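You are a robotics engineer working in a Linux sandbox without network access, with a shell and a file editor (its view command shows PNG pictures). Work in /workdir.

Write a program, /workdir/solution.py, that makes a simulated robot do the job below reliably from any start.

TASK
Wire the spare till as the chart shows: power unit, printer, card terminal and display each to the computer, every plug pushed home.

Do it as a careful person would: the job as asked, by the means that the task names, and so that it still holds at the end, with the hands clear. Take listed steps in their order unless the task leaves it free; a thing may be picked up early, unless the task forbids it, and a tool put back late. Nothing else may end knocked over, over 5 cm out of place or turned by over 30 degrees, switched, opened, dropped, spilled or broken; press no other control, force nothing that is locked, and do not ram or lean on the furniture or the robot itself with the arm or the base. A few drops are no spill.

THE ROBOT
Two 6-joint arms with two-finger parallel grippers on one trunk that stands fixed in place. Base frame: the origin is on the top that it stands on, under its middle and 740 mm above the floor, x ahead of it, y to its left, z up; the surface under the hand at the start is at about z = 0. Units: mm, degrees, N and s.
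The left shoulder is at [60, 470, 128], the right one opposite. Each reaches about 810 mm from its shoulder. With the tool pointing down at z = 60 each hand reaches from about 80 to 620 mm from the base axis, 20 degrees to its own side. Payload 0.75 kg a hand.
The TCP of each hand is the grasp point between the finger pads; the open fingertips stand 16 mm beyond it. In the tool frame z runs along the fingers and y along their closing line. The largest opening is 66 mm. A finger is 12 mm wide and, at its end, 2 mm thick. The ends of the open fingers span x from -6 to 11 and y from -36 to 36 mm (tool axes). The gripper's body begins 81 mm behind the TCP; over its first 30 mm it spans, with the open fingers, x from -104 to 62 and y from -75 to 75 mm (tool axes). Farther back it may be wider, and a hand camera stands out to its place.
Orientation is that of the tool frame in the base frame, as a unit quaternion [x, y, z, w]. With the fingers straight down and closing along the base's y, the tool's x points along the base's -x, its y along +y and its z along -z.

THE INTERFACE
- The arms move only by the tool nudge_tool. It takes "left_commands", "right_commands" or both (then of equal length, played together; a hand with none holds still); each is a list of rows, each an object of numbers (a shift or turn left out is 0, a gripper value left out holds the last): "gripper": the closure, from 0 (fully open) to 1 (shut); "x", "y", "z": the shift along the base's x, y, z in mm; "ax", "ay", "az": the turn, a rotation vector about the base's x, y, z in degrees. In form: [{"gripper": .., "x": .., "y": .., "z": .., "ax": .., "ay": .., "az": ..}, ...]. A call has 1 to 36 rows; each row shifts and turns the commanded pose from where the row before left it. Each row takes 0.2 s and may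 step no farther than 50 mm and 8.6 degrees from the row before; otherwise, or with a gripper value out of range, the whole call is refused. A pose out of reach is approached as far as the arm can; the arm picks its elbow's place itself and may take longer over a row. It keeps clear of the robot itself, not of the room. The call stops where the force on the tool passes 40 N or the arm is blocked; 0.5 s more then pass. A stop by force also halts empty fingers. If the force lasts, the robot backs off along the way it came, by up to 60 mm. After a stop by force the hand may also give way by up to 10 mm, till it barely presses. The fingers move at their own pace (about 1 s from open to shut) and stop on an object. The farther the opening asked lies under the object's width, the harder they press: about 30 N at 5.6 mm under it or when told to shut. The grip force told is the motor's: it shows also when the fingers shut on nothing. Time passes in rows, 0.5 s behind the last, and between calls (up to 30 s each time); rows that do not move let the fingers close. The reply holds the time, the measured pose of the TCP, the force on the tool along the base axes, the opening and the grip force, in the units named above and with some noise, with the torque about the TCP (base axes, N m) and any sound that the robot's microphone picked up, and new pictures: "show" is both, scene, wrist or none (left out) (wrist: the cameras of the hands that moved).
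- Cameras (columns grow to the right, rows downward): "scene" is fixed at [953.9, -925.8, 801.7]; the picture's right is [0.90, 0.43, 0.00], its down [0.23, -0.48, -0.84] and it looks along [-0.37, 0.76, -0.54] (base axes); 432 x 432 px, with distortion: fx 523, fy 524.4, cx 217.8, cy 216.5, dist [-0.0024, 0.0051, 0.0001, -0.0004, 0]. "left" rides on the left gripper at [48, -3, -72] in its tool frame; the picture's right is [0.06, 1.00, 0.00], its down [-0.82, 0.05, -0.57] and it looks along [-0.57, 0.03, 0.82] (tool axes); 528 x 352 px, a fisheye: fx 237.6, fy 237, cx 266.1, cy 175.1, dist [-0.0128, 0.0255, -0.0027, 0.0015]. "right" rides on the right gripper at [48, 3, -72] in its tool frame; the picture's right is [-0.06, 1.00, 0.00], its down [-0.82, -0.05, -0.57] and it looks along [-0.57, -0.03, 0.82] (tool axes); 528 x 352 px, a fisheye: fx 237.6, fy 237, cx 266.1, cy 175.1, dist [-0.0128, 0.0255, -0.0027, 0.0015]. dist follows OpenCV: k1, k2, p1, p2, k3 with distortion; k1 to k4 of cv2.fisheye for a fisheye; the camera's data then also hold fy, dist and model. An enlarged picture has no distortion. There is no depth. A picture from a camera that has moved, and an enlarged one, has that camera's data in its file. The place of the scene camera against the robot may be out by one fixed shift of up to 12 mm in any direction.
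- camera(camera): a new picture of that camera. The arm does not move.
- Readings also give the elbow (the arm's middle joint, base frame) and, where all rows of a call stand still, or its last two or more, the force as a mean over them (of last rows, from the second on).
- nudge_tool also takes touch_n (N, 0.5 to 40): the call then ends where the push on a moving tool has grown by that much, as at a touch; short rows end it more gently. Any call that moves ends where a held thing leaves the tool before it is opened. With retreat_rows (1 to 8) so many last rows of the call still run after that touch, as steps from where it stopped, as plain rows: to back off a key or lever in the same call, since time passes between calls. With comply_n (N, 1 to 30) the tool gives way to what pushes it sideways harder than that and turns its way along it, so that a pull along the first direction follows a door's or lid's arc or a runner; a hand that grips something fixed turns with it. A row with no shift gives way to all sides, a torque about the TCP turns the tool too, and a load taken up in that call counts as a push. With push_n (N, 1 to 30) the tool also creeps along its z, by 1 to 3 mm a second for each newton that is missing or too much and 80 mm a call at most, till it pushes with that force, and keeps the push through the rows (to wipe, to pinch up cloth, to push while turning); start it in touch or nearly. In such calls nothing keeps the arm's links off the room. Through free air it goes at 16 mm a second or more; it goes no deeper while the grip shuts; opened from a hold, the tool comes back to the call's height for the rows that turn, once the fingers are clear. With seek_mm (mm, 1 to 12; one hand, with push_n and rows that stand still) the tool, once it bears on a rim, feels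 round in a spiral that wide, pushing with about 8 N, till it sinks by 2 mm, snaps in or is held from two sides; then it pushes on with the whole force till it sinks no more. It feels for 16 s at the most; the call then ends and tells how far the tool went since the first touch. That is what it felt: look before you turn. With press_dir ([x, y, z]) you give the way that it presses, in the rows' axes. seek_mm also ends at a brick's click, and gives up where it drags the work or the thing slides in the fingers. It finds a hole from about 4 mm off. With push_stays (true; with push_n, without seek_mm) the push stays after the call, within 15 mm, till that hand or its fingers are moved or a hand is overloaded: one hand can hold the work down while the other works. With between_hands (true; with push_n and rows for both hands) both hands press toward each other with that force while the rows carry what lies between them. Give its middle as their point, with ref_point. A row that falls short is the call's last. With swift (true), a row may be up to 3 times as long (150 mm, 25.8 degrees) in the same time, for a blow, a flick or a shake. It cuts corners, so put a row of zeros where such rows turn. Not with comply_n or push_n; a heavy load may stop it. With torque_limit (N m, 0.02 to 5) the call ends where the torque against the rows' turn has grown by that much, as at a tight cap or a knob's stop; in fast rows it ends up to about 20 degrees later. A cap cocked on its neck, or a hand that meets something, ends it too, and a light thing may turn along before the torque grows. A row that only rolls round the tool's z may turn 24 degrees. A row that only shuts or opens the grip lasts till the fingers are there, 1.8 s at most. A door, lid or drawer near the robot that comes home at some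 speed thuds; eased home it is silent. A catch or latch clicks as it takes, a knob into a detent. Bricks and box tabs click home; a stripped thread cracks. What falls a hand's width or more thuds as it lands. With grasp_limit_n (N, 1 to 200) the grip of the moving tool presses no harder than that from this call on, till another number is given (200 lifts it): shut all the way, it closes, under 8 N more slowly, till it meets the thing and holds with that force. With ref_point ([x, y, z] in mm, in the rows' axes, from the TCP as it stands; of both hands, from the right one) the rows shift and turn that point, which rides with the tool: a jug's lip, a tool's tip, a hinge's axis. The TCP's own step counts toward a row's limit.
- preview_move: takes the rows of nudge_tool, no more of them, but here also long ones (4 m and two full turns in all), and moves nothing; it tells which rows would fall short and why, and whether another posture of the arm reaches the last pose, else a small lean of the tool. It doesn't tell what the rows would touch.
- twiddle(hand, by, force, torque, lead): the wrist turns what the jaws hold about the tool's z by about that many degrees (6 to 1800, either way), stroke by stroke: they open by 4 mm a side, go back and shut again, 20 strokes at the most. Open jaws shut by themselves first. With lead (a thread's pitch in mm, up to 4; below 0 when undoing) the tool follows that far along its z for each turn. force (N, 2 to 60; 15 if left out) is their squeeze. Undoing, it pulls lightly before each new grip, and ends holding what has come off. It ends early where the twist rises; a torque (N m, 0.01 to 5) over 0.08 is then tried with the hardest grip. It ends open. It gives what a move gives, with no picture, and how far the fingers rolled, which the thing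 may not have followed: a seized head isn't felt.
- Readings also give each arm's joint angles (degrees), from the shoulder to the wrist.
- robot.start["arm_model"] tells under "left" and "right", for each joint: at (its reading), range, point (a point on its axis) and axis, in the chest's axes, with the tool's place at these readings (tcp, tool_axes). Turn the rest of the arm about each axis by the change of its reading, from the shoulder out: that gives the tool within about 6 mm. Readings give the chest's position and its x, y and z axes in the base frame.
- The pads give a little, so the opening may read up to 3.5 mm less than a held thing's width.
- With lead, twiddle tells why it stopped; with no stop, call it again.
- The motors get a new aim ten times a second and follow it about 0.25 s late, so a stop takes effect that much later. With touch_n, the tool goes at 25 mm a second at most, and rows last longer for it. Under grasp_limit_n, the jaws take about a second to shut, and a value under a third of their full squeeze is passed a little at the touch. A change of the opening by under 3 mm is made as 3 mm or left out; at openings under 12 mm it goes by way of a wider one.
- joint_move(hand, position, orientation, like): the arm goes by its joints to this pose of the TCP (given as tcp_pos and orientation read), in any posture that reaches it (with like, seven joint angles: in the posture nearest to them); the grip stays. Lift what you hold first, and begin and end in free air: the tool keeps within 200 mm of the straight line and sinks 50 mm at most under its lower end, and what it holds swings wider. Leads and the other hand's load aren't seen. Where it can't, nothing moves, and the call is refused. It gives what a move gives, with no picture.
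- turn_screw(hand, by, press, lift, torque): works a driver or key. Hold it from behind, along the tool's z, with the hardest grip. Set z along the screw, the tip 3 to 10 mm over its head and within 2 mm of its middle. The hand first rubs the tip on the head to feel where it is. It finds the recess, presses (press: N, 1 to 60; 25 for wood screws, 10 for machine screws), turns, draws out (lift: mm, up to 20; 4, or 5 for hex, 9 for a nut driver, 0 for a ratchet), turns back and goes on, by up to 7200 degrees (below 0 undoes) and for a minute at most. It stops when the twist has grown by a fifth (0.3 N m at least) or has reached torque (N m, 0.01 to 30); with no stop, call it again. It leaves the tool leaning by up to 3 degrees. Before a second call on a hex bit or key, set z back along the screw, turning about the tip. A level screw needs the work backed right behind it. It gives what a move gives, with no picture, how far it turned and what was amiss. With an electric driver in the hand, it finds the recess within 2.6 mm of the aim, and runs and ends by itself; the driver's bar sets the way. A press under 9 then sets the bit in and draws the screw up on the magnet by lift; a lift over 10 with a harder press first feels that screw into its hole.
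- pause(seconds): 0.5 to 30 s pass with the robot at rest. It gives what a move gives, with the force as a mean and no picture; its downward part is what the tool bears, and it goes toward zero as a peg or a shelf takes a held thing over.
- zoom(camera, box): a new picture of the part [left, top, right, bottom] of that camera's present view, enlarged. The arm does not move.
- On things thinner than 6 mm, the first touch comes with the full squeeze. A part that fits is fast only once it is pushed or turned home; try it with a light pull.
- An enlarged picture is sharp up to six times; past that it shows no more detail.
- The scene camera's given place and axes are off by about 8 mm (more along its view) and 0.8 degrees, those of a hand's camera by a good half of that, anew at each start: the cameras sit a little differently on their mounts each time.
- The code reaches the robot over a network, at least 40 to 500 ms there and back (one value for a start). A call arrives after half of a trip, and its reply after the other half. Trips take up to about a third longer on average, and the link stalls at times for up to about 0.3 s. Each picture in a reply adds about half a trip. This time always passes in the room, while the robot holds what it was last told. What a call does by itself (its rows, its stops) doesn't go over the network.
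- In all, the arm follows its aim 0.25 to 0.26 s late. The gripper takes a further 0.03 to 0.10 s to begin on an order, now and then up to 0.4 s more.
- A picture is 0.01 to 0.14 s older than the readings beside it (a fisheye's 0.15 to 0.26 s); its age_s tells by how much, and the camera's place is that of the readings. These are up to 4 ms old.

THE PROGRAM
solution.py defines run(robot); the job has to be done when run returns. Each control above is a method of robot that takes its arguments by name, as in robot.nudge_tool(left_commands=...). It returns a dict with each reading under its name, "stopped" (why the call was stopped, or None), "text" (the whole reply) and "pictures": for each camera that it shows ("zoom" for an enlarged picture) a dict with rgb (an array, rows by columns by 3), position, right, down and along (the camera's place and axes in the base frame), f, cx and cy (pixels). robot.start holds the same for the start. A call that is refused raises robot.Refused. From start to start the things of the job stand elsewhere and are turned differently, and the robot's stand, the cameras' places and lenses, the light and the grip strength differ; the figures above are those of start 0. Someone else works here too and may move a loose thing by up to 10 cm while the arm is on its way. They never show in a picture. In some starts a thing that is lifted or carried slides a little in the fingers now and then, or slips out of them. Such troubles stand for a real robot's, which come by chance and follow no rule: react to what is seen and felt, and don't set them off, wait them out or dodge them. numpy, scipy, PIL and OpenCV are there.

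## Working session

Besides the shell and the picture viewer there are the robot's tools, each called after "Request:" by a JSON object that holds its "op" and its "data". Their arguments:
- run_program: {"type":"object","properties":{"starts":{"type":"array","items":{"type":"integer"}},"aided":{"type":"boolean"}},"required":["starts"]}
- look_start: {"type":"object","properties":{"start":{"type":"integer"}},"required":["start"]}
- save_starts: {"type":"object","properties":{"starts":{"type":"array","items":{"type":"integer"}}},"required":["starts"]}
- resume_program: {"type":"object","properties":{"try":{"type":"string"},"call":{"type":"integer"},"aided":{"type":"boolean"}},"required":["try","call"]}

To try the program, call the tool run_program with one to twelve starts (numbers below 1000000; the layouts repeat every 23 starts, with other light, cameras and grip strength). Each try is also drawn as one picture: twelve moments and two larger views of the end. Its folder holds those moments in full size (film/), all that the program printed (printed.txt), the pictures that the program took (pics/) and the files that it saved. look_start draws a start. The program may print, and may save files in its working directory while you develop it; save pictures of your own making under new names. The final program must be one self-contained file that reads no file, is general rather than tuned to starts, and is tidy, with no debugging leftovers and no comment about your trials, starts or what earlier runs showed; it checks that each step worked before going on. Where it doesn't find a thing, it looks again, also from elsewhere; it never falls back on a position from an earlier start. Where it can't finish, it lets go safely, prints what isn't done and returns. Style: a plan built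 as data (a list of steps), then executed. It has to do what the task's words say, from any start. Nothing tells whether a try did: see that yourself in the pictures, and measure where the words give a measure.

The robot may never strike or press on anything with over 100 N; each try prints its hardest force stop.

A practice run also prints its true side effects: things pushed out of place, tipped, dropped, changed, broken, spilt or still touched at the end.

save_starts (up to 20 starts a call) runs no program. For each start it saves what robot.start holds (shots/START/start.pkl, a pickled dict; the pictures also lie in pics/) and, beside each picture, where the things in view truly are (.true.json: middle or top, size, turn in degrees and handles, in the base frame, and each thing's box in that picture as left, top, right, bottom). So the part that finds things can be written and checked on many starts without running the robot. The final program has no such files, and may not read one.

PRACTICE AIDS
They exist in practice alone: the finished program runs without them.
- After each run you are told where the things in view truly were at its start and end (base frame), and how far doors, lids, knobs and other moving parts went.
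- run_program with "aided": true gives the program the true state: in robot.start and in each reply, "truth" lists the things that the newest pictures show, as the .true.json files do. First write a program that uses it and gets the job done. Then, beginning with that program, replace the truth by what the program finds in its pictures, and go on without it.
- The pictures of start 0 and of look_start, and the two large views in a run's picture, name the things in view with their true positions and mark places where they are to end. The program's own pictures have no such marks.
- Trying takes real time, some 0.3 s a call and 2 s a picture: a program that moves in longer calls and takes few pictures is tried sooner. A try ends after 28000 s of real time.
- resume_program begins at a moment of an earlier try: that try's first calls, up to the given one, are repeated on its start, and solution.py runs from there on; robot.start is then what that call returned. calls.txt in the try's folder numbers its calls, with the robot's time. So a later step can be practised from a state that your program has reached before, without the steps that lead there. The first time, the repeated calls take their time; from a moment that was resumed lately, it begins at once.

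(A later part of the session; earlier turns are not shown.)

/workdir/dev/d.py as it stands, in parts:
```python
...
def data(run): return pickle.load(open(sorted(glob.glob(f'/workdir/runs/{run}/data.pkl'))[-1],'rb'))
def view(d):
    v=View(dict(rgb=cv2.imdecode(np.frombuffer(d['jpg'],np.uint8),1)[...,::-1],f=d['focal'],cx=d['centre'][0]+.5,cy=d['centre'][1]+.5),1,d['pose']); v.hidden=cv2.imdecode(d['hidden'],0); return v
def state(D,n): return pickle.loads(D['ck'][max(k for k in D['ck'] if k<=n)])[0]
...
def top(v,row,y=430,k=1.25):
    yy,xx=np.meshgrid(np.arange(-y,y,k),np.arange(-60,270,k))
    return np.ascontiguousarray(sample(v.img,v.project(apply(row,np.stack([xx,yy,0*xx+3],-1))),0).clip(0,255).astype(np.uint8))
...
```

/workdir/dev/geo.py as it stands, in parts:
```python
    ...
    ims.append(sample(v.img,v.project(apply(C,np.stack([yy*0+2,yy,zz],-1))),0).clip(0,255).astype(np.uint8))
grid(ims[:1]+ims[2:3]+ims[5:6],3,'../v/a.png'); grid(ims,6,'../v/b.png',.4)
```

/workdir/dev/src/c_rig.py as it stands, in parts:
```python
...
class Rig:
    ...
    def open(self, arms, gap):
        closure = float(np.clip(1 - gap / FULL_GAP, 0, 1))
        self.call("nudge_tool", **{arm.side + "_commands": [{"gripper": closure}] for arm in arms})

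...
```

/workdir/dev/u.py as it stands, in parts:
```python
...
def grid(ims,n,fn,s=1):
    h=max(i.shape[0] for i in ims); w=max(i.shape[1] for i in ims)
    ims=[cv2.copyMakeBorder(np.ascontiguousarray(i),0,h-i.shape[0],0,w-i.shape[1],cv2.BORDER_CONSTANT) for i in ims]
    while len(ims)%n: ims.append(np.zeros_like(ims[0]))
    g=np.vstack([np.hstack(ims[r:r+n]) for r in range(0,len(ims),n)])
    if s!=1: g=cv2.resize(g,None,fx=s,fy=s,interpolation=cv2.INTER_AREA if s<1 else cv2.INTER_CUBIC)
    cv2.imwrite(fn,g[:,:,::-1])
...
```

Request:
{"op": "run_program", "data": {"starts": [0,2,3,7,16,19], "aided": true}}

```text
start 0: the program ran to its end; ended at 1163 s after 834 calls; force stops 3, the hardest at 48 N; side effects: none; picture: runs/022_start0/film.png
truly, at the start (base frame, mm): red lead middle [473.0, 280.0, 3.0]; red plug middle [504.0, 152.0, 6.0], turned -177.0 degrees; red plug middle [456.0, 149.0, 6.0], turned -177.0 degrees; blue lead middle [555.0, 243.0, 3.0]; blue plug middle [614.0, 124.0, 6.0], turned -164.0 degrees; blue plug middle [567.0, 111.0, 6.0], turned -164.0 degrees; yellow lead middle [526.0, -241.0, 3.0]; yellow plug middle [531.0, -108.0, 6.0], turned 8.0 degrees; yellow plug middle [484.0, -114.0, 6.0], turned 8.0 degrees; green lead middle [575.0, -120.0, 3.0]; green plug middle [563.0, 11.0, 6.0], turned 13.0 degrees; green plug middle [517.0, 0.0, 6.0], turned 13.0 degrees; wiring chart middle [169.0, -50.0, 210.0], turned 86.0 degrees
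truly, at the end (base frame, mm): red lead middle [524.0, -206.0, 22.0]; red plug middle [445.0, -310.0, 36.0], turned 89.0 degrees; red plug middle [442.0, -78.0, 35.0], turned 91.0 degrees; blue lead middle [604.0, -219.0, 8.0]; blue plug middle [570.0, -368.0, 6.0], turned 129.0 degrees; blue plug middle [441.0, -195.0, 35.0], turned 90.0 degrees; yellow lead middle [563.0, 70.0, 11.0]; yellow plug middle [439.0, 180.0, 36.0], turned 90.0 degrees; yellow plug middle [470.0, -92.0, 6.0], turned 136.0 degrees; green lead middle [558.0, 186.0, 18.0]; green plug middle [441.0, 300.0, 36.0], turned 89.0 degrees; green plug middle [441.0, 78.0, 37.0], turned 90.0 degrees
ND 5 the plug is not in
ND 9 the plug is not in

start 2: the program ran to its end; ended at 1496 s after 972 calls; force stops 0; side effects: none; picture: runs/022_start2/film.png
truly, at the start (base frame, mm): red lead middle [548.0, 146.0, 4.0]; red plug middle [523.0, 16.0, 6.0], turned 158.0 degrees; red plug middle [478.0, 34.0, 6.0], turned 159.0 degrees; blue lead middle [562.0, 225.0, 3.0]; blue plug middle [639.0, 128.0, 6.0], turned -163.0 degrees; blue plug middle [584.0, 84.0, 6.0], turned -160.0 degrees; yellow lead middle [461.0, -224.0, 3.0]; yellow plug middle [515.0, -111.0, 6.0], turned -30.0 degrees; yellow plug middle [474.0, -88.0, 6.0], turned -30.0 degrees; green lead middle [571.0, -316.0, 3.0]; green plug middle [610.0, -189.0, 6.0], turned -6.0 degrees; green plug middle [562.0, -184.0, 6.0], turned -6.0 degrees; wiring chart middle [142.0, -141.0, 210.0], turned 89.0 degrees
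truly, at the end (base frame, mm): red lead middle [592.0, -77.0, 4.0]; red plug middle [500.0, 10.0, 6.0], turned 35.0 degrees; red plug middle [510.0, 26.0, 6.0], turned 47.0 degrees; blue lead middle [566.0, -147.0, 12.0]; blue plug middle [441.0, -244.0, 36.0], turned 92.0 degrees; blue plug middle [449.0, -64.0, 6.0], turned 64.0 degrees; yellow lead middle [563.0, 71.0, 18.0]; yellow plug middle [439.0, 130.0, 36.0], turned 89.0 degrees; yellow plug middle [439.0, -24.0, 36.0], turned 91.0 degrees; green lead middle [619.0, -1.0, 6.0]; green plug middle [468.0, 29.0, 9.0], turned 89.0 degrees; green plug middle [524.0, -85.0, 6.0], turned 96.0 degrees
ND 2 the plug is not in
ND 3 the plug is not in
ND 6 the plug is not in
ND 7 the plug is not in

start 3: the program ran to its end; ended at 1101 s after 941 calls; force stops 1, the hardest at 40 N; side effects: spare blue lead a on the floor; spare blue lead b on the floor; picture: runs/022_start3/film.png
truly, at the start (base frame, mm): red lead middle [459.0, 30.0, 3.0]; red plug middle [511.0, -83.0, 6.0], turned -153.0 degrees; red plug middle [468.0, -105.0, 6.0], turned -153.0 degrees; blue lead middle [600.0, 164.0, 3.0]; blue plug middle [626.0, 34.0, 6.0], turned -179.0 degrees; blue plug middle [578.0, 33.0, 6.0], turned -179.0 degrees; yellow lead middle [475.0, -337.0, 4.0]; yellow plug middle [499.0, -207.0, 6.0], turned -5.0 degrees; yellow plug middle [452.0, -205.0, 6.0], turned 0.0 degrees; green lead middle [545.0, -327.0, 4.0]; green plug middle [619.0, -219.0, 6.0], turned -26.0 degrees; green plug middle [578.0, -198.0, 6.0], turned -19.0 degrees; wiring chart middle [173.0, -184.0, 210.0], turned 77.0 degrees
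truly, at the end (base frame, mm): red lead middle [529.0, -110.0, 13.0]; red plug middle [441.0, -177.0, 36.0], turned 92.0 degrees; red plug middle [438.0, -197.0, 6.0], turned 169.0 degrees; blue lead middle [573.0, -505.0, -736.0]; blue plug middle [593.0, -631.0, -734.0], turned 47.0 degrees; blue plug middle [728.0, -557.0, -733.0], turned 60.0 degrees; yellow lead middle [567.0, 4.0, 17.0]; yellow plug middle [439.0, 80.0, 36.0], turned 89.0 degrees; yellow plug middle [444.0, -76.0, 37.0], turned 86.0 degrees; green lead middle [564.0, 121.0, 9.0]; green plug middle [503.0, 264.0, 6.0], turned 53.0 degrees; green plug middle [532.0, 186.0, 6.0], turned -14.0 degrees
ND 3 the plug is not in
ND 4 the plug is not in
ND 5 the plug is not in
ND 6 the plug is not in

start 7: the program ran to its end; ended at 1704 s after 1108 calls; force stops 1, the hardest at 41 N; side effects: spare blue lead a on the floor; spare blue lead b on the floor; spare chart is still touched; picture: runs/022_start7/film.png
truly, at the start (base frame, mm): red lead middle [518.0, 170.0, 3.0]; red plug middle [517.0, 38.0, 6.0], turned 169.0 degrees; red plug middle [470.0, 47.0, 6.0], turned 169.0 degrees; blue lead middle [640.0, 242.0, 3.0]; blue plug middle [625.0, 111.0, 6.0], turned 163.0 degrees; blue plug middle [579.0, 125.0, 6.0], turned 163.0 degrees; yellow lead middle [488.0, -302.0, 3.0]; yellow plug middle [531.0, -175.0, 6.0], turned -8.0 degrees; yellow plug middle [483.0, -168.0, 6.0], turned -8.0 degrees; green lead middle [572.0, -192.0, 3.0]; green plug middle [620.0, -71.0, 6.0], turned -16.0 degrees; green plug middle [574.0, -58.0, 6.0], turned -16.0 degrees; wiring chart middle [174.0, -137.0, 210.0], turned 97.0 degrees
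truly, at the end (base frame, mm): red lead middle [548.0, 3.0, 10.0]; red plug middle [441.0, -127.0, 36.0], turned 93.0 degrees; red plug middle [452.0, 161.0, 6.0], turned 40.0 degrees; blue lead middle [671.0, 258.0, -736.0]; blue plug middle [654.0, 102.0, -734.0], turned 5.0 degrees; blue plug middle [815.0, 205.0, -734.0], turned 52.0 degrees; yellow lead middle [605.0, -6.0, 4.0]; yellow plug middle [520.0, 169.0, 6.0], turned 35.0 degrees; yellow plug middle [501.0, -165.0, 6.0], turned 129.0 degrees; green lead middle [558.0, 139.0, 14.0]; green plug middle [441.0, 249.0, 36.0], turned 88.0 degrees; green plug middle [441.0, 29.0, 36.0], turned 91.0 degrees; wiring chart middle [123.0, -39.0, 210.0], turned 96.0 degrees
ND 2 the plug is not in
ND 4 the plug is not in
ND 5 the plug is not in
ND 8 the plug is not in
ND 9 the plug is not in
ND 10 stopped in row 7 (right hand): the held thing left the tool; the commanded pose is now the measured one
^^^^^^^^^^^^^^^^^^^^^^^^^^^^^^^^^^^^^^^^^^^
  File "/workdir/dev/dbg.py", line 32, in g
    r=f(*a,**k)
  File "/workdir/dev/main.py", line 754, in follow
    raise Trouble(stopped)
main.Trouble: stopped in row 10 (left hand): the held thing left the tool; the commanded pose is now the measured one

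start 16: the program ran to its end; ended at 1165 s after 850 calls; force stops 1, the hardest at 40 N; side effects: none; picture: runs/022_start16/film.png
truly, at the start (base frame, mm): red lead middle [466.0, 161.0, 3.0]; red plug middle [474.0, 25.0, 6.0], turned 157.0 degrees; red plug middle [430.0, 44.0, 6.0], turned 157.0 degrees; blue lead middle [536.0, 303.0, 3.0]; blue plug middle [547.0, 171.0, 6.0], turned 174.0 degrees; blue plug middle [499.0, 176.0, 6.0], turned 174.0 degrees; yellow lead middle [436.0, -219.0, 3.0]; yellow plug middle [459.0, -87.0, 6.0], turned 0.0 degrees; yellow plug middle [411.0, -88.0, 6.0], turned 0.0 degrees; green lead middle [538.0, -179.0, 3.0]; green plug middle [562.0, -49.0, 6.0], turned 0.0 degrees; green plug middle [514.0, -49.0, 6.0], turned 0.0 degrees; wiring chart middle [139.0, 6.0, 210.0], turned 92.0 degrees
truly, at the end (base frame, mm): red lead middle [461.0, -137.0, 15.0]; red plug middle [443.0, -137.0, 10.0], turned 158.0 degrees; red plug middle [396.0, -307.0, 35.0], turned 97.0 degrees; blue lead middle [494.0, -66.0, 13.0]; blue plug middle [391.0, -194.0, 36.0], turned 94.0 degrees; blue plug middle [391.0, -26.0, 35.0], turned 91.0 degrees; yellow lead middle [433.0, -225.0, 3.0]; yellow plug middle [411.0, -102.0, 6.0], turned 21.0 degrees; yellow plug middle [390.0, -94.0, 6.0], turned 14.0 degrees; green lead middle [477.0, 122.0, 12.0]; green plug middle [391.0, 299.0, 36.0], turned 88.0 degrees; green plug middle [455.0, 75.0, 9.0], turned 37.0 degrees
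ND 7 the plug is not in
ND 8 the plug is not in
ND 9 the plug is not in

start 19: the program ran to its end; ended at 1170 s after 874 calls; force stops 4, the hardest at 40 N; side effects: none; picture: runs/022_start19/film.png
truly, at the start (base frame, mm): red lead middle [504.0, 1.0, 3.0]; red plug middle [531.0, -128.0, 6.0], turned -179.0 degrees; red plug middle [483.0, -129.0, 6.0], turned -179.0 degrees; blue lead middle [626.0, -25.0, 3.0]; blue plug middle [644.0, -156.0, 6.0], turned 177.0 degrees; blue plug middle [596.0, -154.0, 6.0], turned 177.0 degrees; yellow lead middle [479.0, -373.0, 3.0]; yellow plug middle [525.0, -250.0, 6.0], turned -15.0 degrees; yellow plug middle [479.0, -238.0, 6.0], turned -15.0 degrees; green lead middle [602.0, -451.0, 3.0]; green plug middle [611.0, -319.0, 6.0], turned 7.0 degrees; green plug middle [563.0, -325.0, 6.0], turned 7.0 degrees; wiring chart middle [191.0, -36.0, 210.0], turned 95.0 degrees
truly, at the end (base frame, mm): red lead middle [550.0, -311.0, 21.0]; red plug middle [445.0, -458.0, 36.0], turned 94.0 degrees; red plug middle [442.0, -227.0, 36.0], turned 93.0 degrees; blue lead middle [572.0, -252.0, 10.0]; blue plug middle [441.0, -345.0, 36.0], turned 92.0 degrees; blue plug middle [473.0, -114.0, 6.0], turned 54.0 degrees; yellow lead middle [595.0, -129.0, 10.0]; yellow plug middle [527.0, -25.0, 6.0], turned 64.0 degrees; yellow plug middle [439.0, -124.0, 36.0], turned 89.0 degrees; green lead middle [556.0, 27.0, 16.0]; green plug middle [441.0, 150.0, 36.0], turned 90.0 degrees; green plug middle [441.0, -72.0, 36.0], turned 91.0 degrees
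ND 8 the plug is not in
```

```bash
cd /workdir; cat > dev/s.py <<'E'
import sys,glob,re
for d in sorted(glob.glob('/workdir/runs/'+sys.argv[1]),key=lambda d:(d.split('_start')[0],int(d.split('start')[1]))):
    o=''
    for l in open(d+'/log.txt'):
        w=l.split()
        if len(w)<3: continue
        if w[2]=='==': o+=' |%s:'%w[4]
        elif w[2]=='PICK': o+=w[3][0]
        elif w[2]=='DRAG': o+='D'
        elif w[2]=='PLUG': o+='I'
        elif w[2]=='push': f=w[3]; o+=('*'+f if 'snap' in l and '*' not in o.split('I')[-1] else '')
        elif w[2]=='!' and 'stopped' in l: o+='B' if 'blocked' in l else 'F' if 'force' in l else 'S'
        elif w[2]=='PRINT': o+='(%s %s)'%(w[0],'ND' if 'Not done' in l else l.split(': ',1)[-1].strip().replace('the ','')[:26])
        elif w[2].startswith('Traceback'): o+=' CRASH '+l[-200:]
        elif w[2]=='END': o+=' '+' '.join(w[:2]+w[4:5]+w[6:])
    print(d.split('start')[1],o.replace(' |0: |1: ',' '))
E
python dev/s.py '022*'
```

```text
0  |2:lrrrI |3:rrIB*28 |4:rrI*16 |5:rrrrrrrr(534 ND) |6:rlI*16 |7:rlI*13 |8:llI*23 |9:rF(765 stopped in row 8 (right ha)rF(784 stopped in row 8 (right ha)rF(803 stopped in row 7 (right ha)(805 ND) |10: 834 t1160 1302 152
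2  |2:r(81 plug is not where it was s)r(98 plug is not where it was s)r(114 plug is not where it was s)(116 ND) |3:r(130 plug is not where it was s)r(146 plug is not where it was s)r(163 plug is not where it was s)(165 ND) |4:lrrI*31 |5:rrIB |6:rlllllll(552 ND) |7:llllllllI(765 plug did not go in)(768 ND) |8:rlI*21 |9:r(879 plug is not in fingers)rI*18 |10: 972 t1491 1593 179
3  |2:rr(111 plug is not where it was s)rrI*23 |3:r(234 neither hand reaches socke)(243 neither hand reaches socke)(252 neither hand reaches socke)(252 ND) |4:r(290 no plug within reach)(299 no plug within reach)(308 no plug within reach)(308 ND) |5:(317 no plug within reach)(326 no plug within reach)(335 no plug within reach)(335 ND) |6:rlllllll(544 ND) |7:rrIB |8:rlllI*15 |9:r(774 plug is not in fingers)rF(804 stopped in row 7 (right ha)rrrIB |10: 941 t1099 1426 182
7  |2:rrrrrrrr(274 ND) |3:rrrrrrrI*20 |4:(483 no plug within reach)(491 no plug within reach)(499 no plug within reach)(499 ND) |5:(507 no plug within reach)(515 no plug within reach)(523 no plug within reach)(523 ND) |6:rllI*16 |7:lIB*21 |8:rlllllll(882 ND) |9:rF(901 stopped in row 2 (right ha)rrrrrrr(1094 ND) |10:S(1106 ND)S CRASH f(*a,**k) File "/workdir/dev/main.py", line 754, in follow raise Trouble(stopped) main.Trouble: stopped in row 10 (left hand): the held thing left the tool; the commanded pose is now the measured one
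 1108 t1704 1826 244
16  |2:rrI |3:rrIB |4:lrI*28F |5:lrI*9 |6:r(400 plug is not in fingers)rlI*16 |7:rlllllll(706 jaws shut to 22.0 mm, whic)(709 ND) |8:r(725 plug is not where it was s)r(743 plug is not where it was s)r(761 plug is not where it was s)(763 ND) |9:r(780 plug is not where it was s)r(798 plug is not where it was s)r(816 plug is not where it was s)(818 ND) |10: 850 t1162 1454 193
19  |2:rIF |3:rI*26 |4:rrI*13 |5:rIF |6:rlI*22 |7:rrI(444 plug did not go in)rI*24B |8:rF(521 stopped in row 10 (right h)F(525 stopped in row 3 (right ha)rlllll(687 ND) |9:rrrrrI*20 |10: 874 t1168 1410 167
```

```bash
cd /workdir; cat > dev/g.sh <<'E'
#!/bin/bash
# g.sh run from to pattern
awk -v a=$2 -v b=$3 '$1+0>=a && $1+0<=b' /workdir/runs/$1/log.txt | grep -E "${4:-.}" | sed -E 's/ t[0-9]+ / /; s/\[ /[/g; s/ \]/]/g; s/\. / /g' | cut -c1-${5:-150}
E
chmod +x dev/g.sh; dev/g.sh 022_start0 385 460 'PICK|PUT|hold' 75; echo; dev/g.sh 022_start2 385 470 'PICK|PUT|hold' 75; echo; dev/g.sh 022_start7 90 170 'PICK|PUT|hold' 75; echo; dev/g.sh 022_start19 545 620 'PICK|PUT|hold' 75; echo; dev/g.sh 022_start16 545 620 'PICK|PUT|hold' 75; echo; dev/g.sh 022_start3 0 60 'cal' 300 | sed -E 's/\[[^]]*\]//' | sed -n '1p;$p'; dev/g.sh 022_start0 750 770 'PICK|!' 75; dev/g.sh 022_start7 890 905 'PICK|!' 75; dev/g.sh 022_start19 500 525 'PICK|!|hold|PUT' 75; grep -h mount runs/022*/log.txt | cut -d' ' -f4-; cd dev; python d.py '022*' 2 .9 last
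```

```text
397 PICK right blue [572.7 -368.6 -159.8] [-2 180 0 0 0.]
407 hold [-1.3 -0 -2.1 -1.2 -0.1 1.] gap 15.00 ([570 -375 39 -161 91.] [441
407 PUT right [582.9 -369 18 179.9 -1.2 165.7]
420 PICK right blue [573.4 -366.9 -162.5] [-2 180 0 0 0.]
431 hold [-1.8 -0 0 -1.6 -0.4 -0.1] gap 15.00 ([571 -369 39 -162 90.] [441 
431 PUT right [583.3 -369.3 18.1 179.6 -1.6 164.6]
444 PICK right blue [572.8 -368.1 -162.4] [-2 180 0 0 0.]
454 hold [-1.8 -0 -1.7 -1.1 -0.4 -0.1] gap 15.00 ([571 -372 39 -162 91.] [4
454 PUT right [583.2 -369.2 18.1 179.6 -1.1 164.6]

390 hold [-0.5 0 0.5 23.5 0.1 -0.1] gap 20.00 ([545 78 35 127 91.] [510 -70
390 PUT left [523.1 184.4 20.1 -179.9 23.5 179.5]
404 PICK left green [537.2 186.1 130.1] [-2 180 0 0 0.]
418 hold [-2.1 0 -1 -0.3 0.1 0.4] gap 20.00 ([535 193 38 130 91.] [509 -66 
418 PUT left [529.5 200.7 18 -179.9 -0.3 -180.]
432 PICK left green [541.6 192.6 122.2] [-2 180 0 0 0.]
443 hold [-2.3 0.1 1.1 0.1 0 -0.1] gap 20.00 ([542 200 36 122 91.] [510 -66
443 PUT left [529 201 19.1 -180 0.1 179.5]
457 PICK left green [531.2 188.5 126.1] [-2 180 0 0 0.]

91 hold [-2.8 0 1.6 38.2 0.8 0.] gap 15.00 ([514 35 30 -101 91.] [470 47 6 
91 PUT right [577.3 -324.5 19.9 -179.2 38.2 164.9]
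106 PICK right red [575.6 -320.3 -142.7] [-2 180 0 0 0.]
117 hold [-1.5 -0 -0 0.6 0.5 0.3] gap 15.00 ([569 -320 38 -143 91.] [500 15
117 PUT right [584.5 -325.5 18.2 -179.5 0.6 165.2]
131 PICK right red [569.8 -315.5 -142.] [-2 180 0 0 0.]
142 hold [-2 -0 0 0.7 0 0.1] gap 15.00 ([566 -313 38 -142 91.] [506 13 7 14
142 PUT right [584.5 -326.2 18.1 -180 0.7 164.9]
156 PICK right red [578.3 -322.3 -148.6] [-2 180 0 0 0.]
170 hold [-1.3 -0 -1.2 0.3 -0.2 0.3] gap 15.00 ([568 -310 37 -148 91.] [512
170 PUT right [583.6 -326.3 18.1 179.8 0.3 165.1]

551 hold [-4.6 0 0.9 8.9 -0.3 -0.1] gap 14.70 ([544 -171 35 117 89.] [470 -
551 PUT right [517 -8.7 22.7 -155.5 -8.2 -48.2]
566 PICK left yellow [530 -6.9 131.8] [-2 180 -25 0 0.]
578 hold [-1.7 -0 0.5 20.8 -0.7 0.2] gap 14.70 ([530 -7 41 131 87.] [454 -2
578 PUT left [542.4 186.5 20.1 179.4 20.8 -179.4]
592 PICK left yellow [540.1 186.1 117.7] [-2 180 0 0 0.]
606 hold [-1 0 -1.6 -0.4 -1.2 -0.2] gap 15.00 ([535 181 31 118 91.] [482 -1
606 PUT left [524.4 186.3 18.3 178.8 -0.4 -179.8]
620 PICK left yellow [505.3 173.8 130.8] [-2 180 12 0 0.]

553 PICK left green [441.1 84.5 120.4] [-2 180 0 0 0.]
567 hold [-3.6 0.5 7.9 0.1 -5 0.7] gap 20.50 ([391 299 36 178 91.] [445 77 
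567 PUT left [454.5 84.6 25.9 175 0.2 166.4]
582 PICK left green [458.6 85.2 120.3] [-2 180 0 0 0.]
596 hold [-0.4 0.2 -4.1 -0.9 -5.8 0.8] gap 20.90 ([391 299 36 178 91.] [460
596 PUT left [451.5 85.4 19.7 174.1 -0.8 166.5]
611 PICK left green [462.7 83.1 116.9] [-2 180 0 0 0.]

16 cal 6  [439.3 -114.1 0.7] [-196.4 181.1 301.6]
49 cal 47  [428.4 -102.2 -0.7] [-196.9 180 297.8 -85.7]
757 PICK right yellow [474.7 -90.6 -134.] [-2 180 0 -10 18.]
765 ! stopped in row 8 (right hand): the force on the tool passed its limit
892 PICK right yellow [483.8 -144.3 -137.2] [-2 180 0 -5 18.]
901 ! stopped in row 2 (right hand): the force on the tool passed its limit
505 PICK right yellow [502.2 -246.4 75.7] [-2 0 12 0 0.]
519 hold [-3.5 0.1 -0.2 9.2 0.9 -0.6] gap 15.00 ([494 -244 29 75 88.] [477 
519 PUT right [539.3 -8.3 22.5 -156.8 -8.6 -32.8]
521 ! stopped in row 10 (right hand): the force on the tool passed its limi
525 ! stopped in row 3 (right hand): the force on the tool passed its limit
[ 2.4 4.2 13.3 0.2 -0.1 0.4]
[-0.3 4. -0.1 0.1 -0.2 0.4]
[-2. -2.2 1. 0.3 0.4 0. ]
[ 0.7 2. 8.4 0.1 0.3 -0.1]
[-3.3 1.3 -1.9 0.4 0.3 0.1]
[-4.7 -0. 1.8 0.6 -0.3 0.1]
[ 0.4 -0.1 7. -0. -0.2 0. ]
[-0.8 6.3 1.1 -0.1 -0.3 -0.2]
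[-2.4 3.4 -8.8 0.6 -0.1 -0.6]
[ 0.4 0.3 9.9 -0.2 0.1 -0.1]
[-0.2 1.4 10.4 0.2 0.2 -0.1]
[-1.5 7.5 1.7 -0.2 0. -0.1]
```

View /workdir/v/a.png

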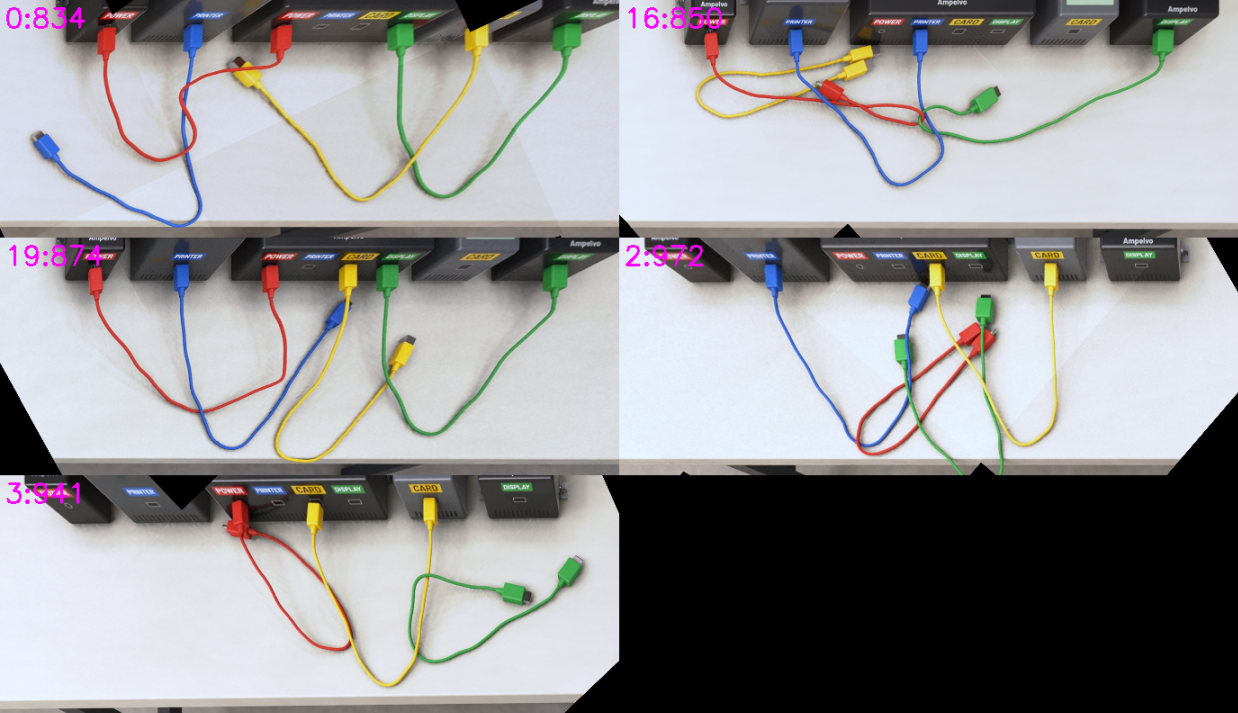

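```bash
cd /workdir/dev; cat > tops.py <<'E'
from d import *
ims=[]
for a in sys.argv[3:]:
    run,ns=a.split(':'); D=data(run.replace('_','_start')); row=state(D,1e9).bench.row; N=[n for n,d in D['views'].items() if d['name']=='scene' and cv2.imdecode(d['hidden'],0).mean()<.8]
    for x in ns.split(','):
        lo,hi=map(int,(x.split('-')*2)[:2])
        for n in ([min(N,key=lambda n:abs(n-lo))] if lo==hi else [n for n in N if lo<=n<=hi]):
            im=top(view(D['views'][n]),row); cv2.putText(im,run.split('_')[1]+':'+str(n),(5,250),0,1,(255,0,255),2); ims.append(im)
grid(ims,int(sys.argv[1]),'../v/a.png',float(sys.argv[2]))
E
python tops.py 3 .6 022_7:17,106,131,280,330,400,483 022_3:255,290 022_0:17,95,120,145,210,275,300,330,397 022_16:17,90,150,205,235,300; ./g.sh 022_start3 255 290 'PICK|PUT' 75;  ./g.sh 022_start7 280 483 'PICK|PUT' 75
```

```text
261 PICK right blue [578.6 27.4 -89.1] [-2 180 -37 10 -18.]
275 PUT right [568.2 -426.3 19.9 -179.7 37.8 149.8]
284 PICK right red [577.2 -326 -154.4] [-2 180 0 0 0.]
295 PUT right [585.1 -326.8 18.5 180 0.6 164.4]
309 PICK right red [579.1 -323.7 -155.7] [-2 180 0 0 0.]
319 PUT right [583.9 -326.5 18.1 179.9 0.5 164.3]
333 PICK right red [580.5 -325.9 -155.9] [-2 180 0 0 0.]
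345 PUT right [584.6 -326.6 18.1 179.8 0.5 164.9]
359 PICK right red [577.8 -325.7 -156.6] [-2 180 0 0 0.]
369 PUT right [584.4 -326.5 18.1 179.9 0.8 165.]
383 PICK right red [577.9 -324.3 -158.] [-2 180 0 0 0.]
393 PUT right [583.7 -326.4 18 179.9 0.1 164.5]
407 PICK right red [575.7 -324 -158.7] [-2 180 0 0 0.]
420 PUT right [513.7 -132.8 18.2 179.9 0.6 179.8]
434 PICK right red [508.9 -134.8 162.8] [-9 0 0 0 0.]
```

View /workdir/v/a.png

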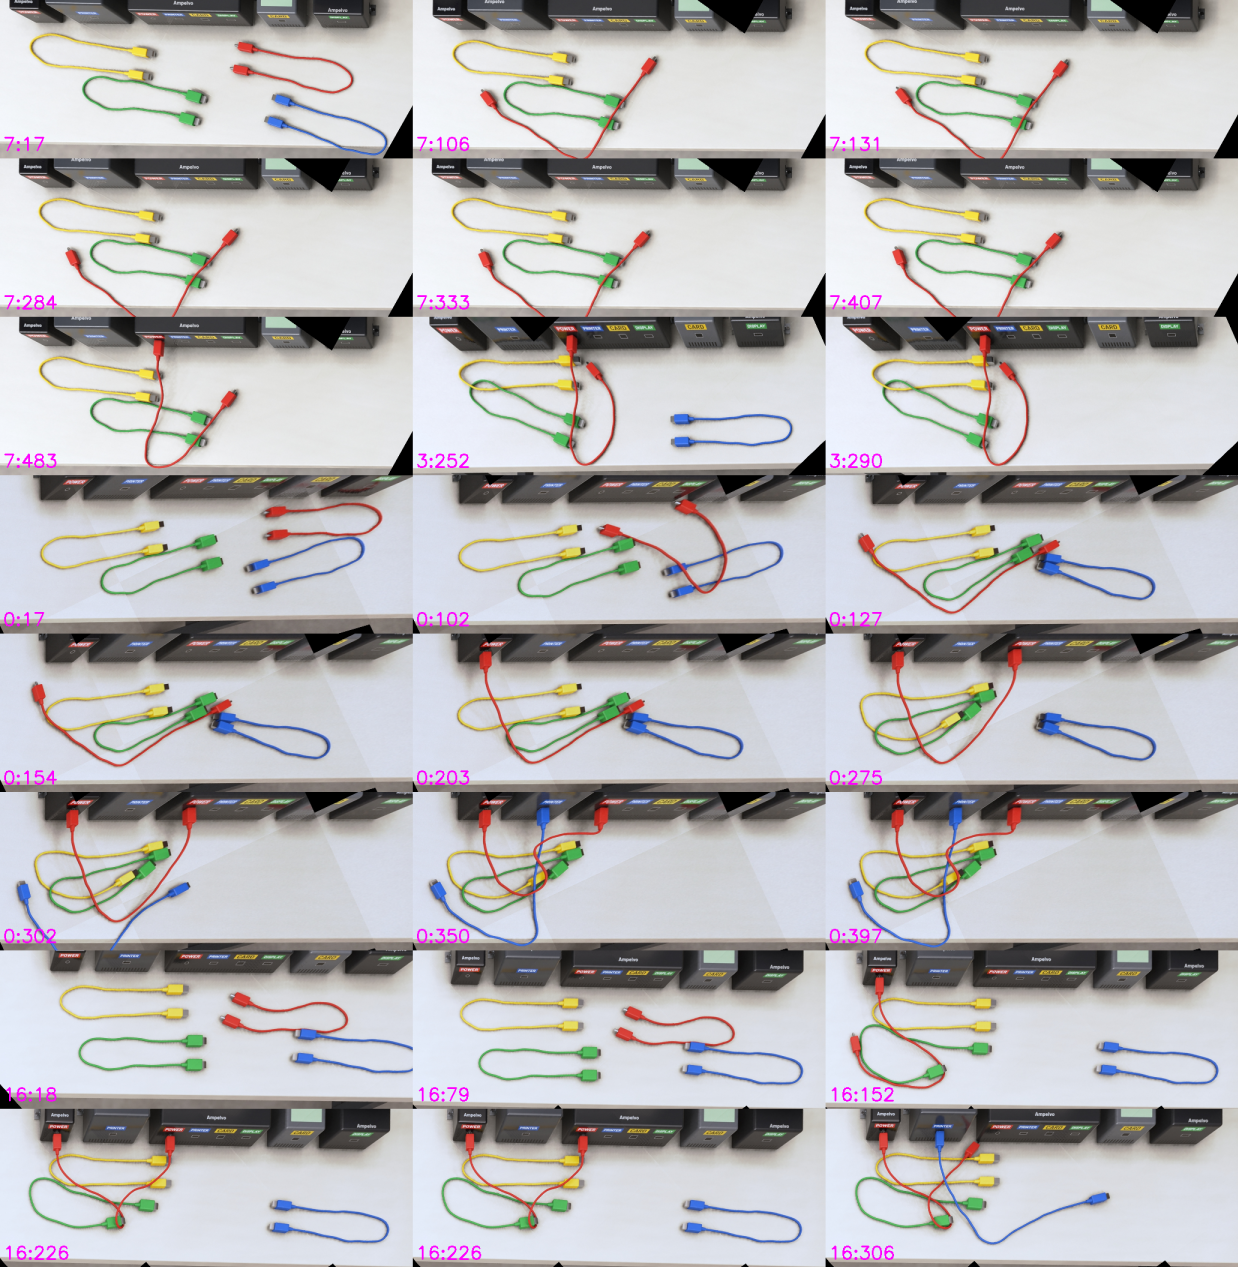

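```bash
cd /workdir/dev; ls; wc -l src/*; cat src/a_base.py
```

```text
__pycache__
cal.pkl
cal.py
cal2.py
d.py
dbg.py
dims.py
ed.py
fing.py
fr.npy
fr.py
fr2.py
fr3.py
g.sh
geo.pkl
geo.py
h.py
hooks.py
kin.py
lay.py
main.py
mk.sh
pd.py
pics.py
proto.py
s.py
src
t1.py
t2.py
tops.py
u.py
vis.py
  216 src/a_base.py
  383 src/b_vision.py
  219 src/c_rig.py
  118 src/d_bench.py
  166 src/e_grips.py
  333 src/f_job.py
 1435 total
"""Wires the spare till: each coloured lead joins the computer to the device labelled in its colour.

Lengths are in mm and angles in degrees. Poses are 4 x 4 frames. A plug's x points to its tip, a
socket's x into its device, and the z of both is up.
"""
from collections import namedtuple
from itertools import combinations, product

import cv2
import numpy as np
from scipy.spatial import cKDTree
from scipy.spatial.transform import Rotation

# ------------------------------------------------------------------------------ the things of the job

DEVICES = {"red": "power unit", "blue": "printer", "yellow": "card terminal", "green": "display"}
COLOURS = tuple(DEVICES)
HUES = {"red": (0, 27), "blue": (222, 36), "yellow": (52, 24), "green": (125, 44)}

BODY = {colour: np.array([15, 10.5 if colour == "green" else 8, 6.0]) for colour in COLOURS}
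TIP = {"red": (9.6, 2.72, 2.72), "blue": (9, 6, 2.25), "yellow": (13, 5.87, 4), "green": (9, 7, 2.25)}
ROUNDING, RELIEF, CHAMFER, LYING_Z = 1.85, 10.0, 1.65, 6.0
RIM = {"red": (3.7, 3.7), "blue": (7.1, 3.15), "yellow": (6.95, 4.95), "green": (8.1, 3.15)}
LABEL, LABEL_UP, SOCKET_Z, SOCKET_PITCH = (20.1, 6.3), 19.7, 36.0, 52.0
TAG_Z, TAG_PITCH, CHART_HALF, CHART_TOP = 309.0, 94.0, 215.0, 420.0

# Boxes of a housing: from and to behind its face, half width, height.
HOUSINGS = {
    "computer": [(0, 140, 110, 72)],
    "power unit": [(0, 110, 30, 70)],
    "printer": [(0, 140, 55, 96), (33, 108, 48, 108), (98, 112, 40, 135)],
    "card terminal": [(0, 150, 40, 72)],
    "display": [(0, 75, 50, 70), (46, 74, 67, 138)],
}


class Trouble(Exception):
    """A step did not work."""


# ------------------------------------------------------------------------------------------ geometry

X, Y, Z = range(3)
CORNERS = np.array(list(product((-1.0, 1.0), repeat=3)))


def shift(x=0.0, y=0.0, z=0.0):
    place = np.stack(np.broadcast_arrays(x, y, z), -1)
    T = np.tile(np.eye(4), place.shape[:-1] + (1, 1))
    T[..., :3, 3] = place
    return T


def turn(axis, angle):
    T = np.tile(np.eye(4), np.shape(angle) + (1, 1))
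    i, j = (axis + 1) % 3, (axis + 2) % 3
    T[..., i, i] = T[..., j, j] = np.cos(np.radians(angle))
    T[..., j, i] = np.sin(np.radians(angle))
    T[..., i, j] = -T[..., j, i]
    return T


def flat(x, y, z, yaw):
    return shift(x, y, z) @ turn(Z, yaw)


def frame(rotation, place):
    T = shift(*place)
    T[:3, :3] = rotation.as_matrix()
    return T


def twist(x):
    return frame(Rotation.from_rotvec(np.radians(x[3:6])), x[:3])


def untwist(T):
    return np.r_[T[:3, 3], Rotation.from_matrix(T[:3, :3]).as_rotvec(degrees=True)]


def apply(T, points):
    points = np.asarray(points, float)
    if T.ndim == 2:
        return points @ T[:3, :3].T + T[:3, 3]
    return points @ np.swapaxes(T[..., :3, :3], -1, -2) + T[..., None, :3, 3]


def step_between(A, B):
    """Shift and rotation vector, in the base's axes, that lead from pose A to pose B."""
    return np.r_[B[:3, 3] - A[:3, 3], untwist(B @ inverse(A))[3:]]


def yaw_of(T):
    return np.degrees(np.arctan2(T[..., 1, 0], T[..., 0, 0]))


def wrap(angle):
    return (angle + 180) % 360 - 180


def length(v):
    return np.linalg.norm(v, axis=-1)


def unit(v):
    return np.asarray(v, float) / np.maximum(length(v), 1e-12)[..., None]


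inverse = np.linalg.inv


def solve(residuals, x, spread, scale=1.0, rounds=2):
    """Robust Gauss-Newton fit of values that are expected within their spread of zero."""
    x, spread = np.array(x, float), np.asarray(spread, float)
    for _ in range(rounds):
        r = residuals(x) / scale
        J = np.stack([(residuals(x + d) / scale - r) * 1e3 for d in np.eye(len(x)) * 1e-3], 1)
        step = np.zeros(len(x))
        for _ in range(4):
            w = 1 / (1 + ((r + J @ step) / 2) ** 2)
            step = -np.linalg.solve(J.T @ (J * w[:, None]) + np.diag(spread ** -2), J.T @ (w * r) + x / spread ** 2)
        x += step
    return x


# ---------------------------------------------------------------------------------------- kinematics

SIDES = {"left": 1, "right": -1}
UPPER_ARM, FOREARM, HAND, KINK = 305.9, 300.0, 199.7, 11.24
JOINT_LOW, JOINT_HIGH = np.array([-175, -104, 2, -175, -105, -175]), np.array([175, 70, 178, 175, 126, 175])
JOINT_SIGNS = {"left": np.array([-1, 1, 1, -1, 1, -1]), "right": np.ones(6)}
FULL_REACH = 602.5


def shoulder(side):
    return np.array([60.0, 470.0 * SIDES[side], 128.0])


def links(side, joints):
    """Frames of the upper arm, the forearm and the tool."""
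    q = np.moveaxis(np.asarray(joints, float), -1, 0)
    upper = shift(*shoulder(side)) @ turn(Z, q[0]) @ turn(Y, q[1] + KINK)
    fore = upper @ shift(z=UPPER_ARM) @ turn(Y, q[2] - KINK)
    return upper, fore, fore @ shift(z=FOREARM) @ turn(Z, q[3]) @ turn(Y, q[4]) @ turn(Z, q[5]) @ shift(z=HAND)


def tool_at(side, joints):
    return links(side, joints)[2]


def wrist_of(side, tool):
    return tool[..., :3, 3] - HAND * tool[..., :3, 2] - shoulder(side)


def joints_for(side, tool):
    """Joint angles for a pose of the tool. Out of reach, the arm stretches towards it."""
    wrist = wrist_of(side, tool)
    span = np.clip(length(wrist), 50, FULL_REACH)
    bend = np.arccos((span ** 2 - UPPER_ARM ** 2 - FOREARM ** 2) / (2 * UPPER_ARM * FOREARM))
    pitch = np.arctan2(length(wrist[..., :2]), wrist[..., 2]) - np.arctan2(
        FOREARM * np.sin(bend), UPPER_ARM + FOREARM * np.cos(bend))
    waist, pitch, bend = np.degrees([np.arctan2(wrist[..., 1], wrist[..., 0]), pitch, bend])
    M = turn(Y, -pitch - bend) @ turn(Z, -waist) @ tool
    hand = np.degrees([np.arctan2(M[..., 1, 2], M[..., 0, 2]), np.arccos(np.clip(M[..., 2, 2], -1, 1)),
                       np.arctan2(M[..., 2, 1], -M[..., 2, 0])])
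    return np.stack([waist, pitch - KINK, bend + KINK, *hand], -1)


def jacobian(side, joints, carried=np.eye(4)):
    """Step of a frame that rides on the tool, for one degree of each joint."""
    here = tool_at(side, joints) @ carried
    return np.stack([100 * step_between(here, T) for T in tool_at(side, joints + np.eye(6) / 100) @ carried], 1)


def pointing_down(heading, lean=0.0):
    """The tool with its camera behind the heading; with a lean, the wrist is ahead of the fingers."""
    return turn(Z, heading) @ turn(Y, 180 + np.asarray(lean))


def lattice(xs, ys, zs):
    return np.array(list(product(xs, ys, zs)), float)


def finger_rings(gap):
    """Corners of cross-sections of both fingers, from the tips up."""
    return np.array([[lattice((-1.5 - 0.364 * up, 8.4 + 0.196 * up + 0.2 * max(up - 35, 0)),
                              (s * (gap / 2 + 0.075 * up), s * (gap / 2 + min(1.7 + 0.447 * up, 26))), [16 - up])
                      for up in (0, 8, 16, 26, 36, 46, 56, 66, 73)] for s in (-1, 1)])


GRIPPER_HULL = np.concatenate([
    lattice((-19, 19), np.linspace(-76, 76, 7), [-72]), lattice((-35, 35), (-25, 0, 25), (-72, -97)),
    lattice((46, 68), (-13, 13), (-71, -93)), lattice((-60, -79, -98), (-23, 0, 23), [-96]),
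    lattice([-109], (-23, 23), [-117]), lattice((-35, 35), (-35, 35), (-150, -200))])
LINK_HULL = lattice((-30, 30), (-68, -23, 23, 68), np.linspace(30, 330, 11))


def clearance(boxes, points):
    """Least distance of the points from upright boxes, each a frame and its half sizes."""
    least = np.full(points.shape[:-2], np.inf)
    for T, half in boxes:
        beyond = np.abs((points - T[:3, 3]) @ T[:3, :3]) - half
        distance = length(np.maximum(beyond, 0)) + np.minimum(beyond.max(-1), 0)
        least = np.minimum(least, distance.min(-1))
    return least


def arm_clearance(boxes, side, joints, gap):
    """Room between an arm and the boxes. The links and the table get some more than the gripper."""
    upper, fore, tool = links(side, joints)
    body = apply(tool, GRIPPER_HULL)
    hand = np.concatenate([body, apply(tool, finger_rings(gap).reshape(-1, 3))], -2)
    arm = np.concatenate([apply(upper, LINK_HULL), apply(fore, LINK_HULL)], -2)
    return np.min([clearance(boxes, hand), clearance(boxes, arm) - 4, body[..., 2].min(-1) - 15], 0)
```

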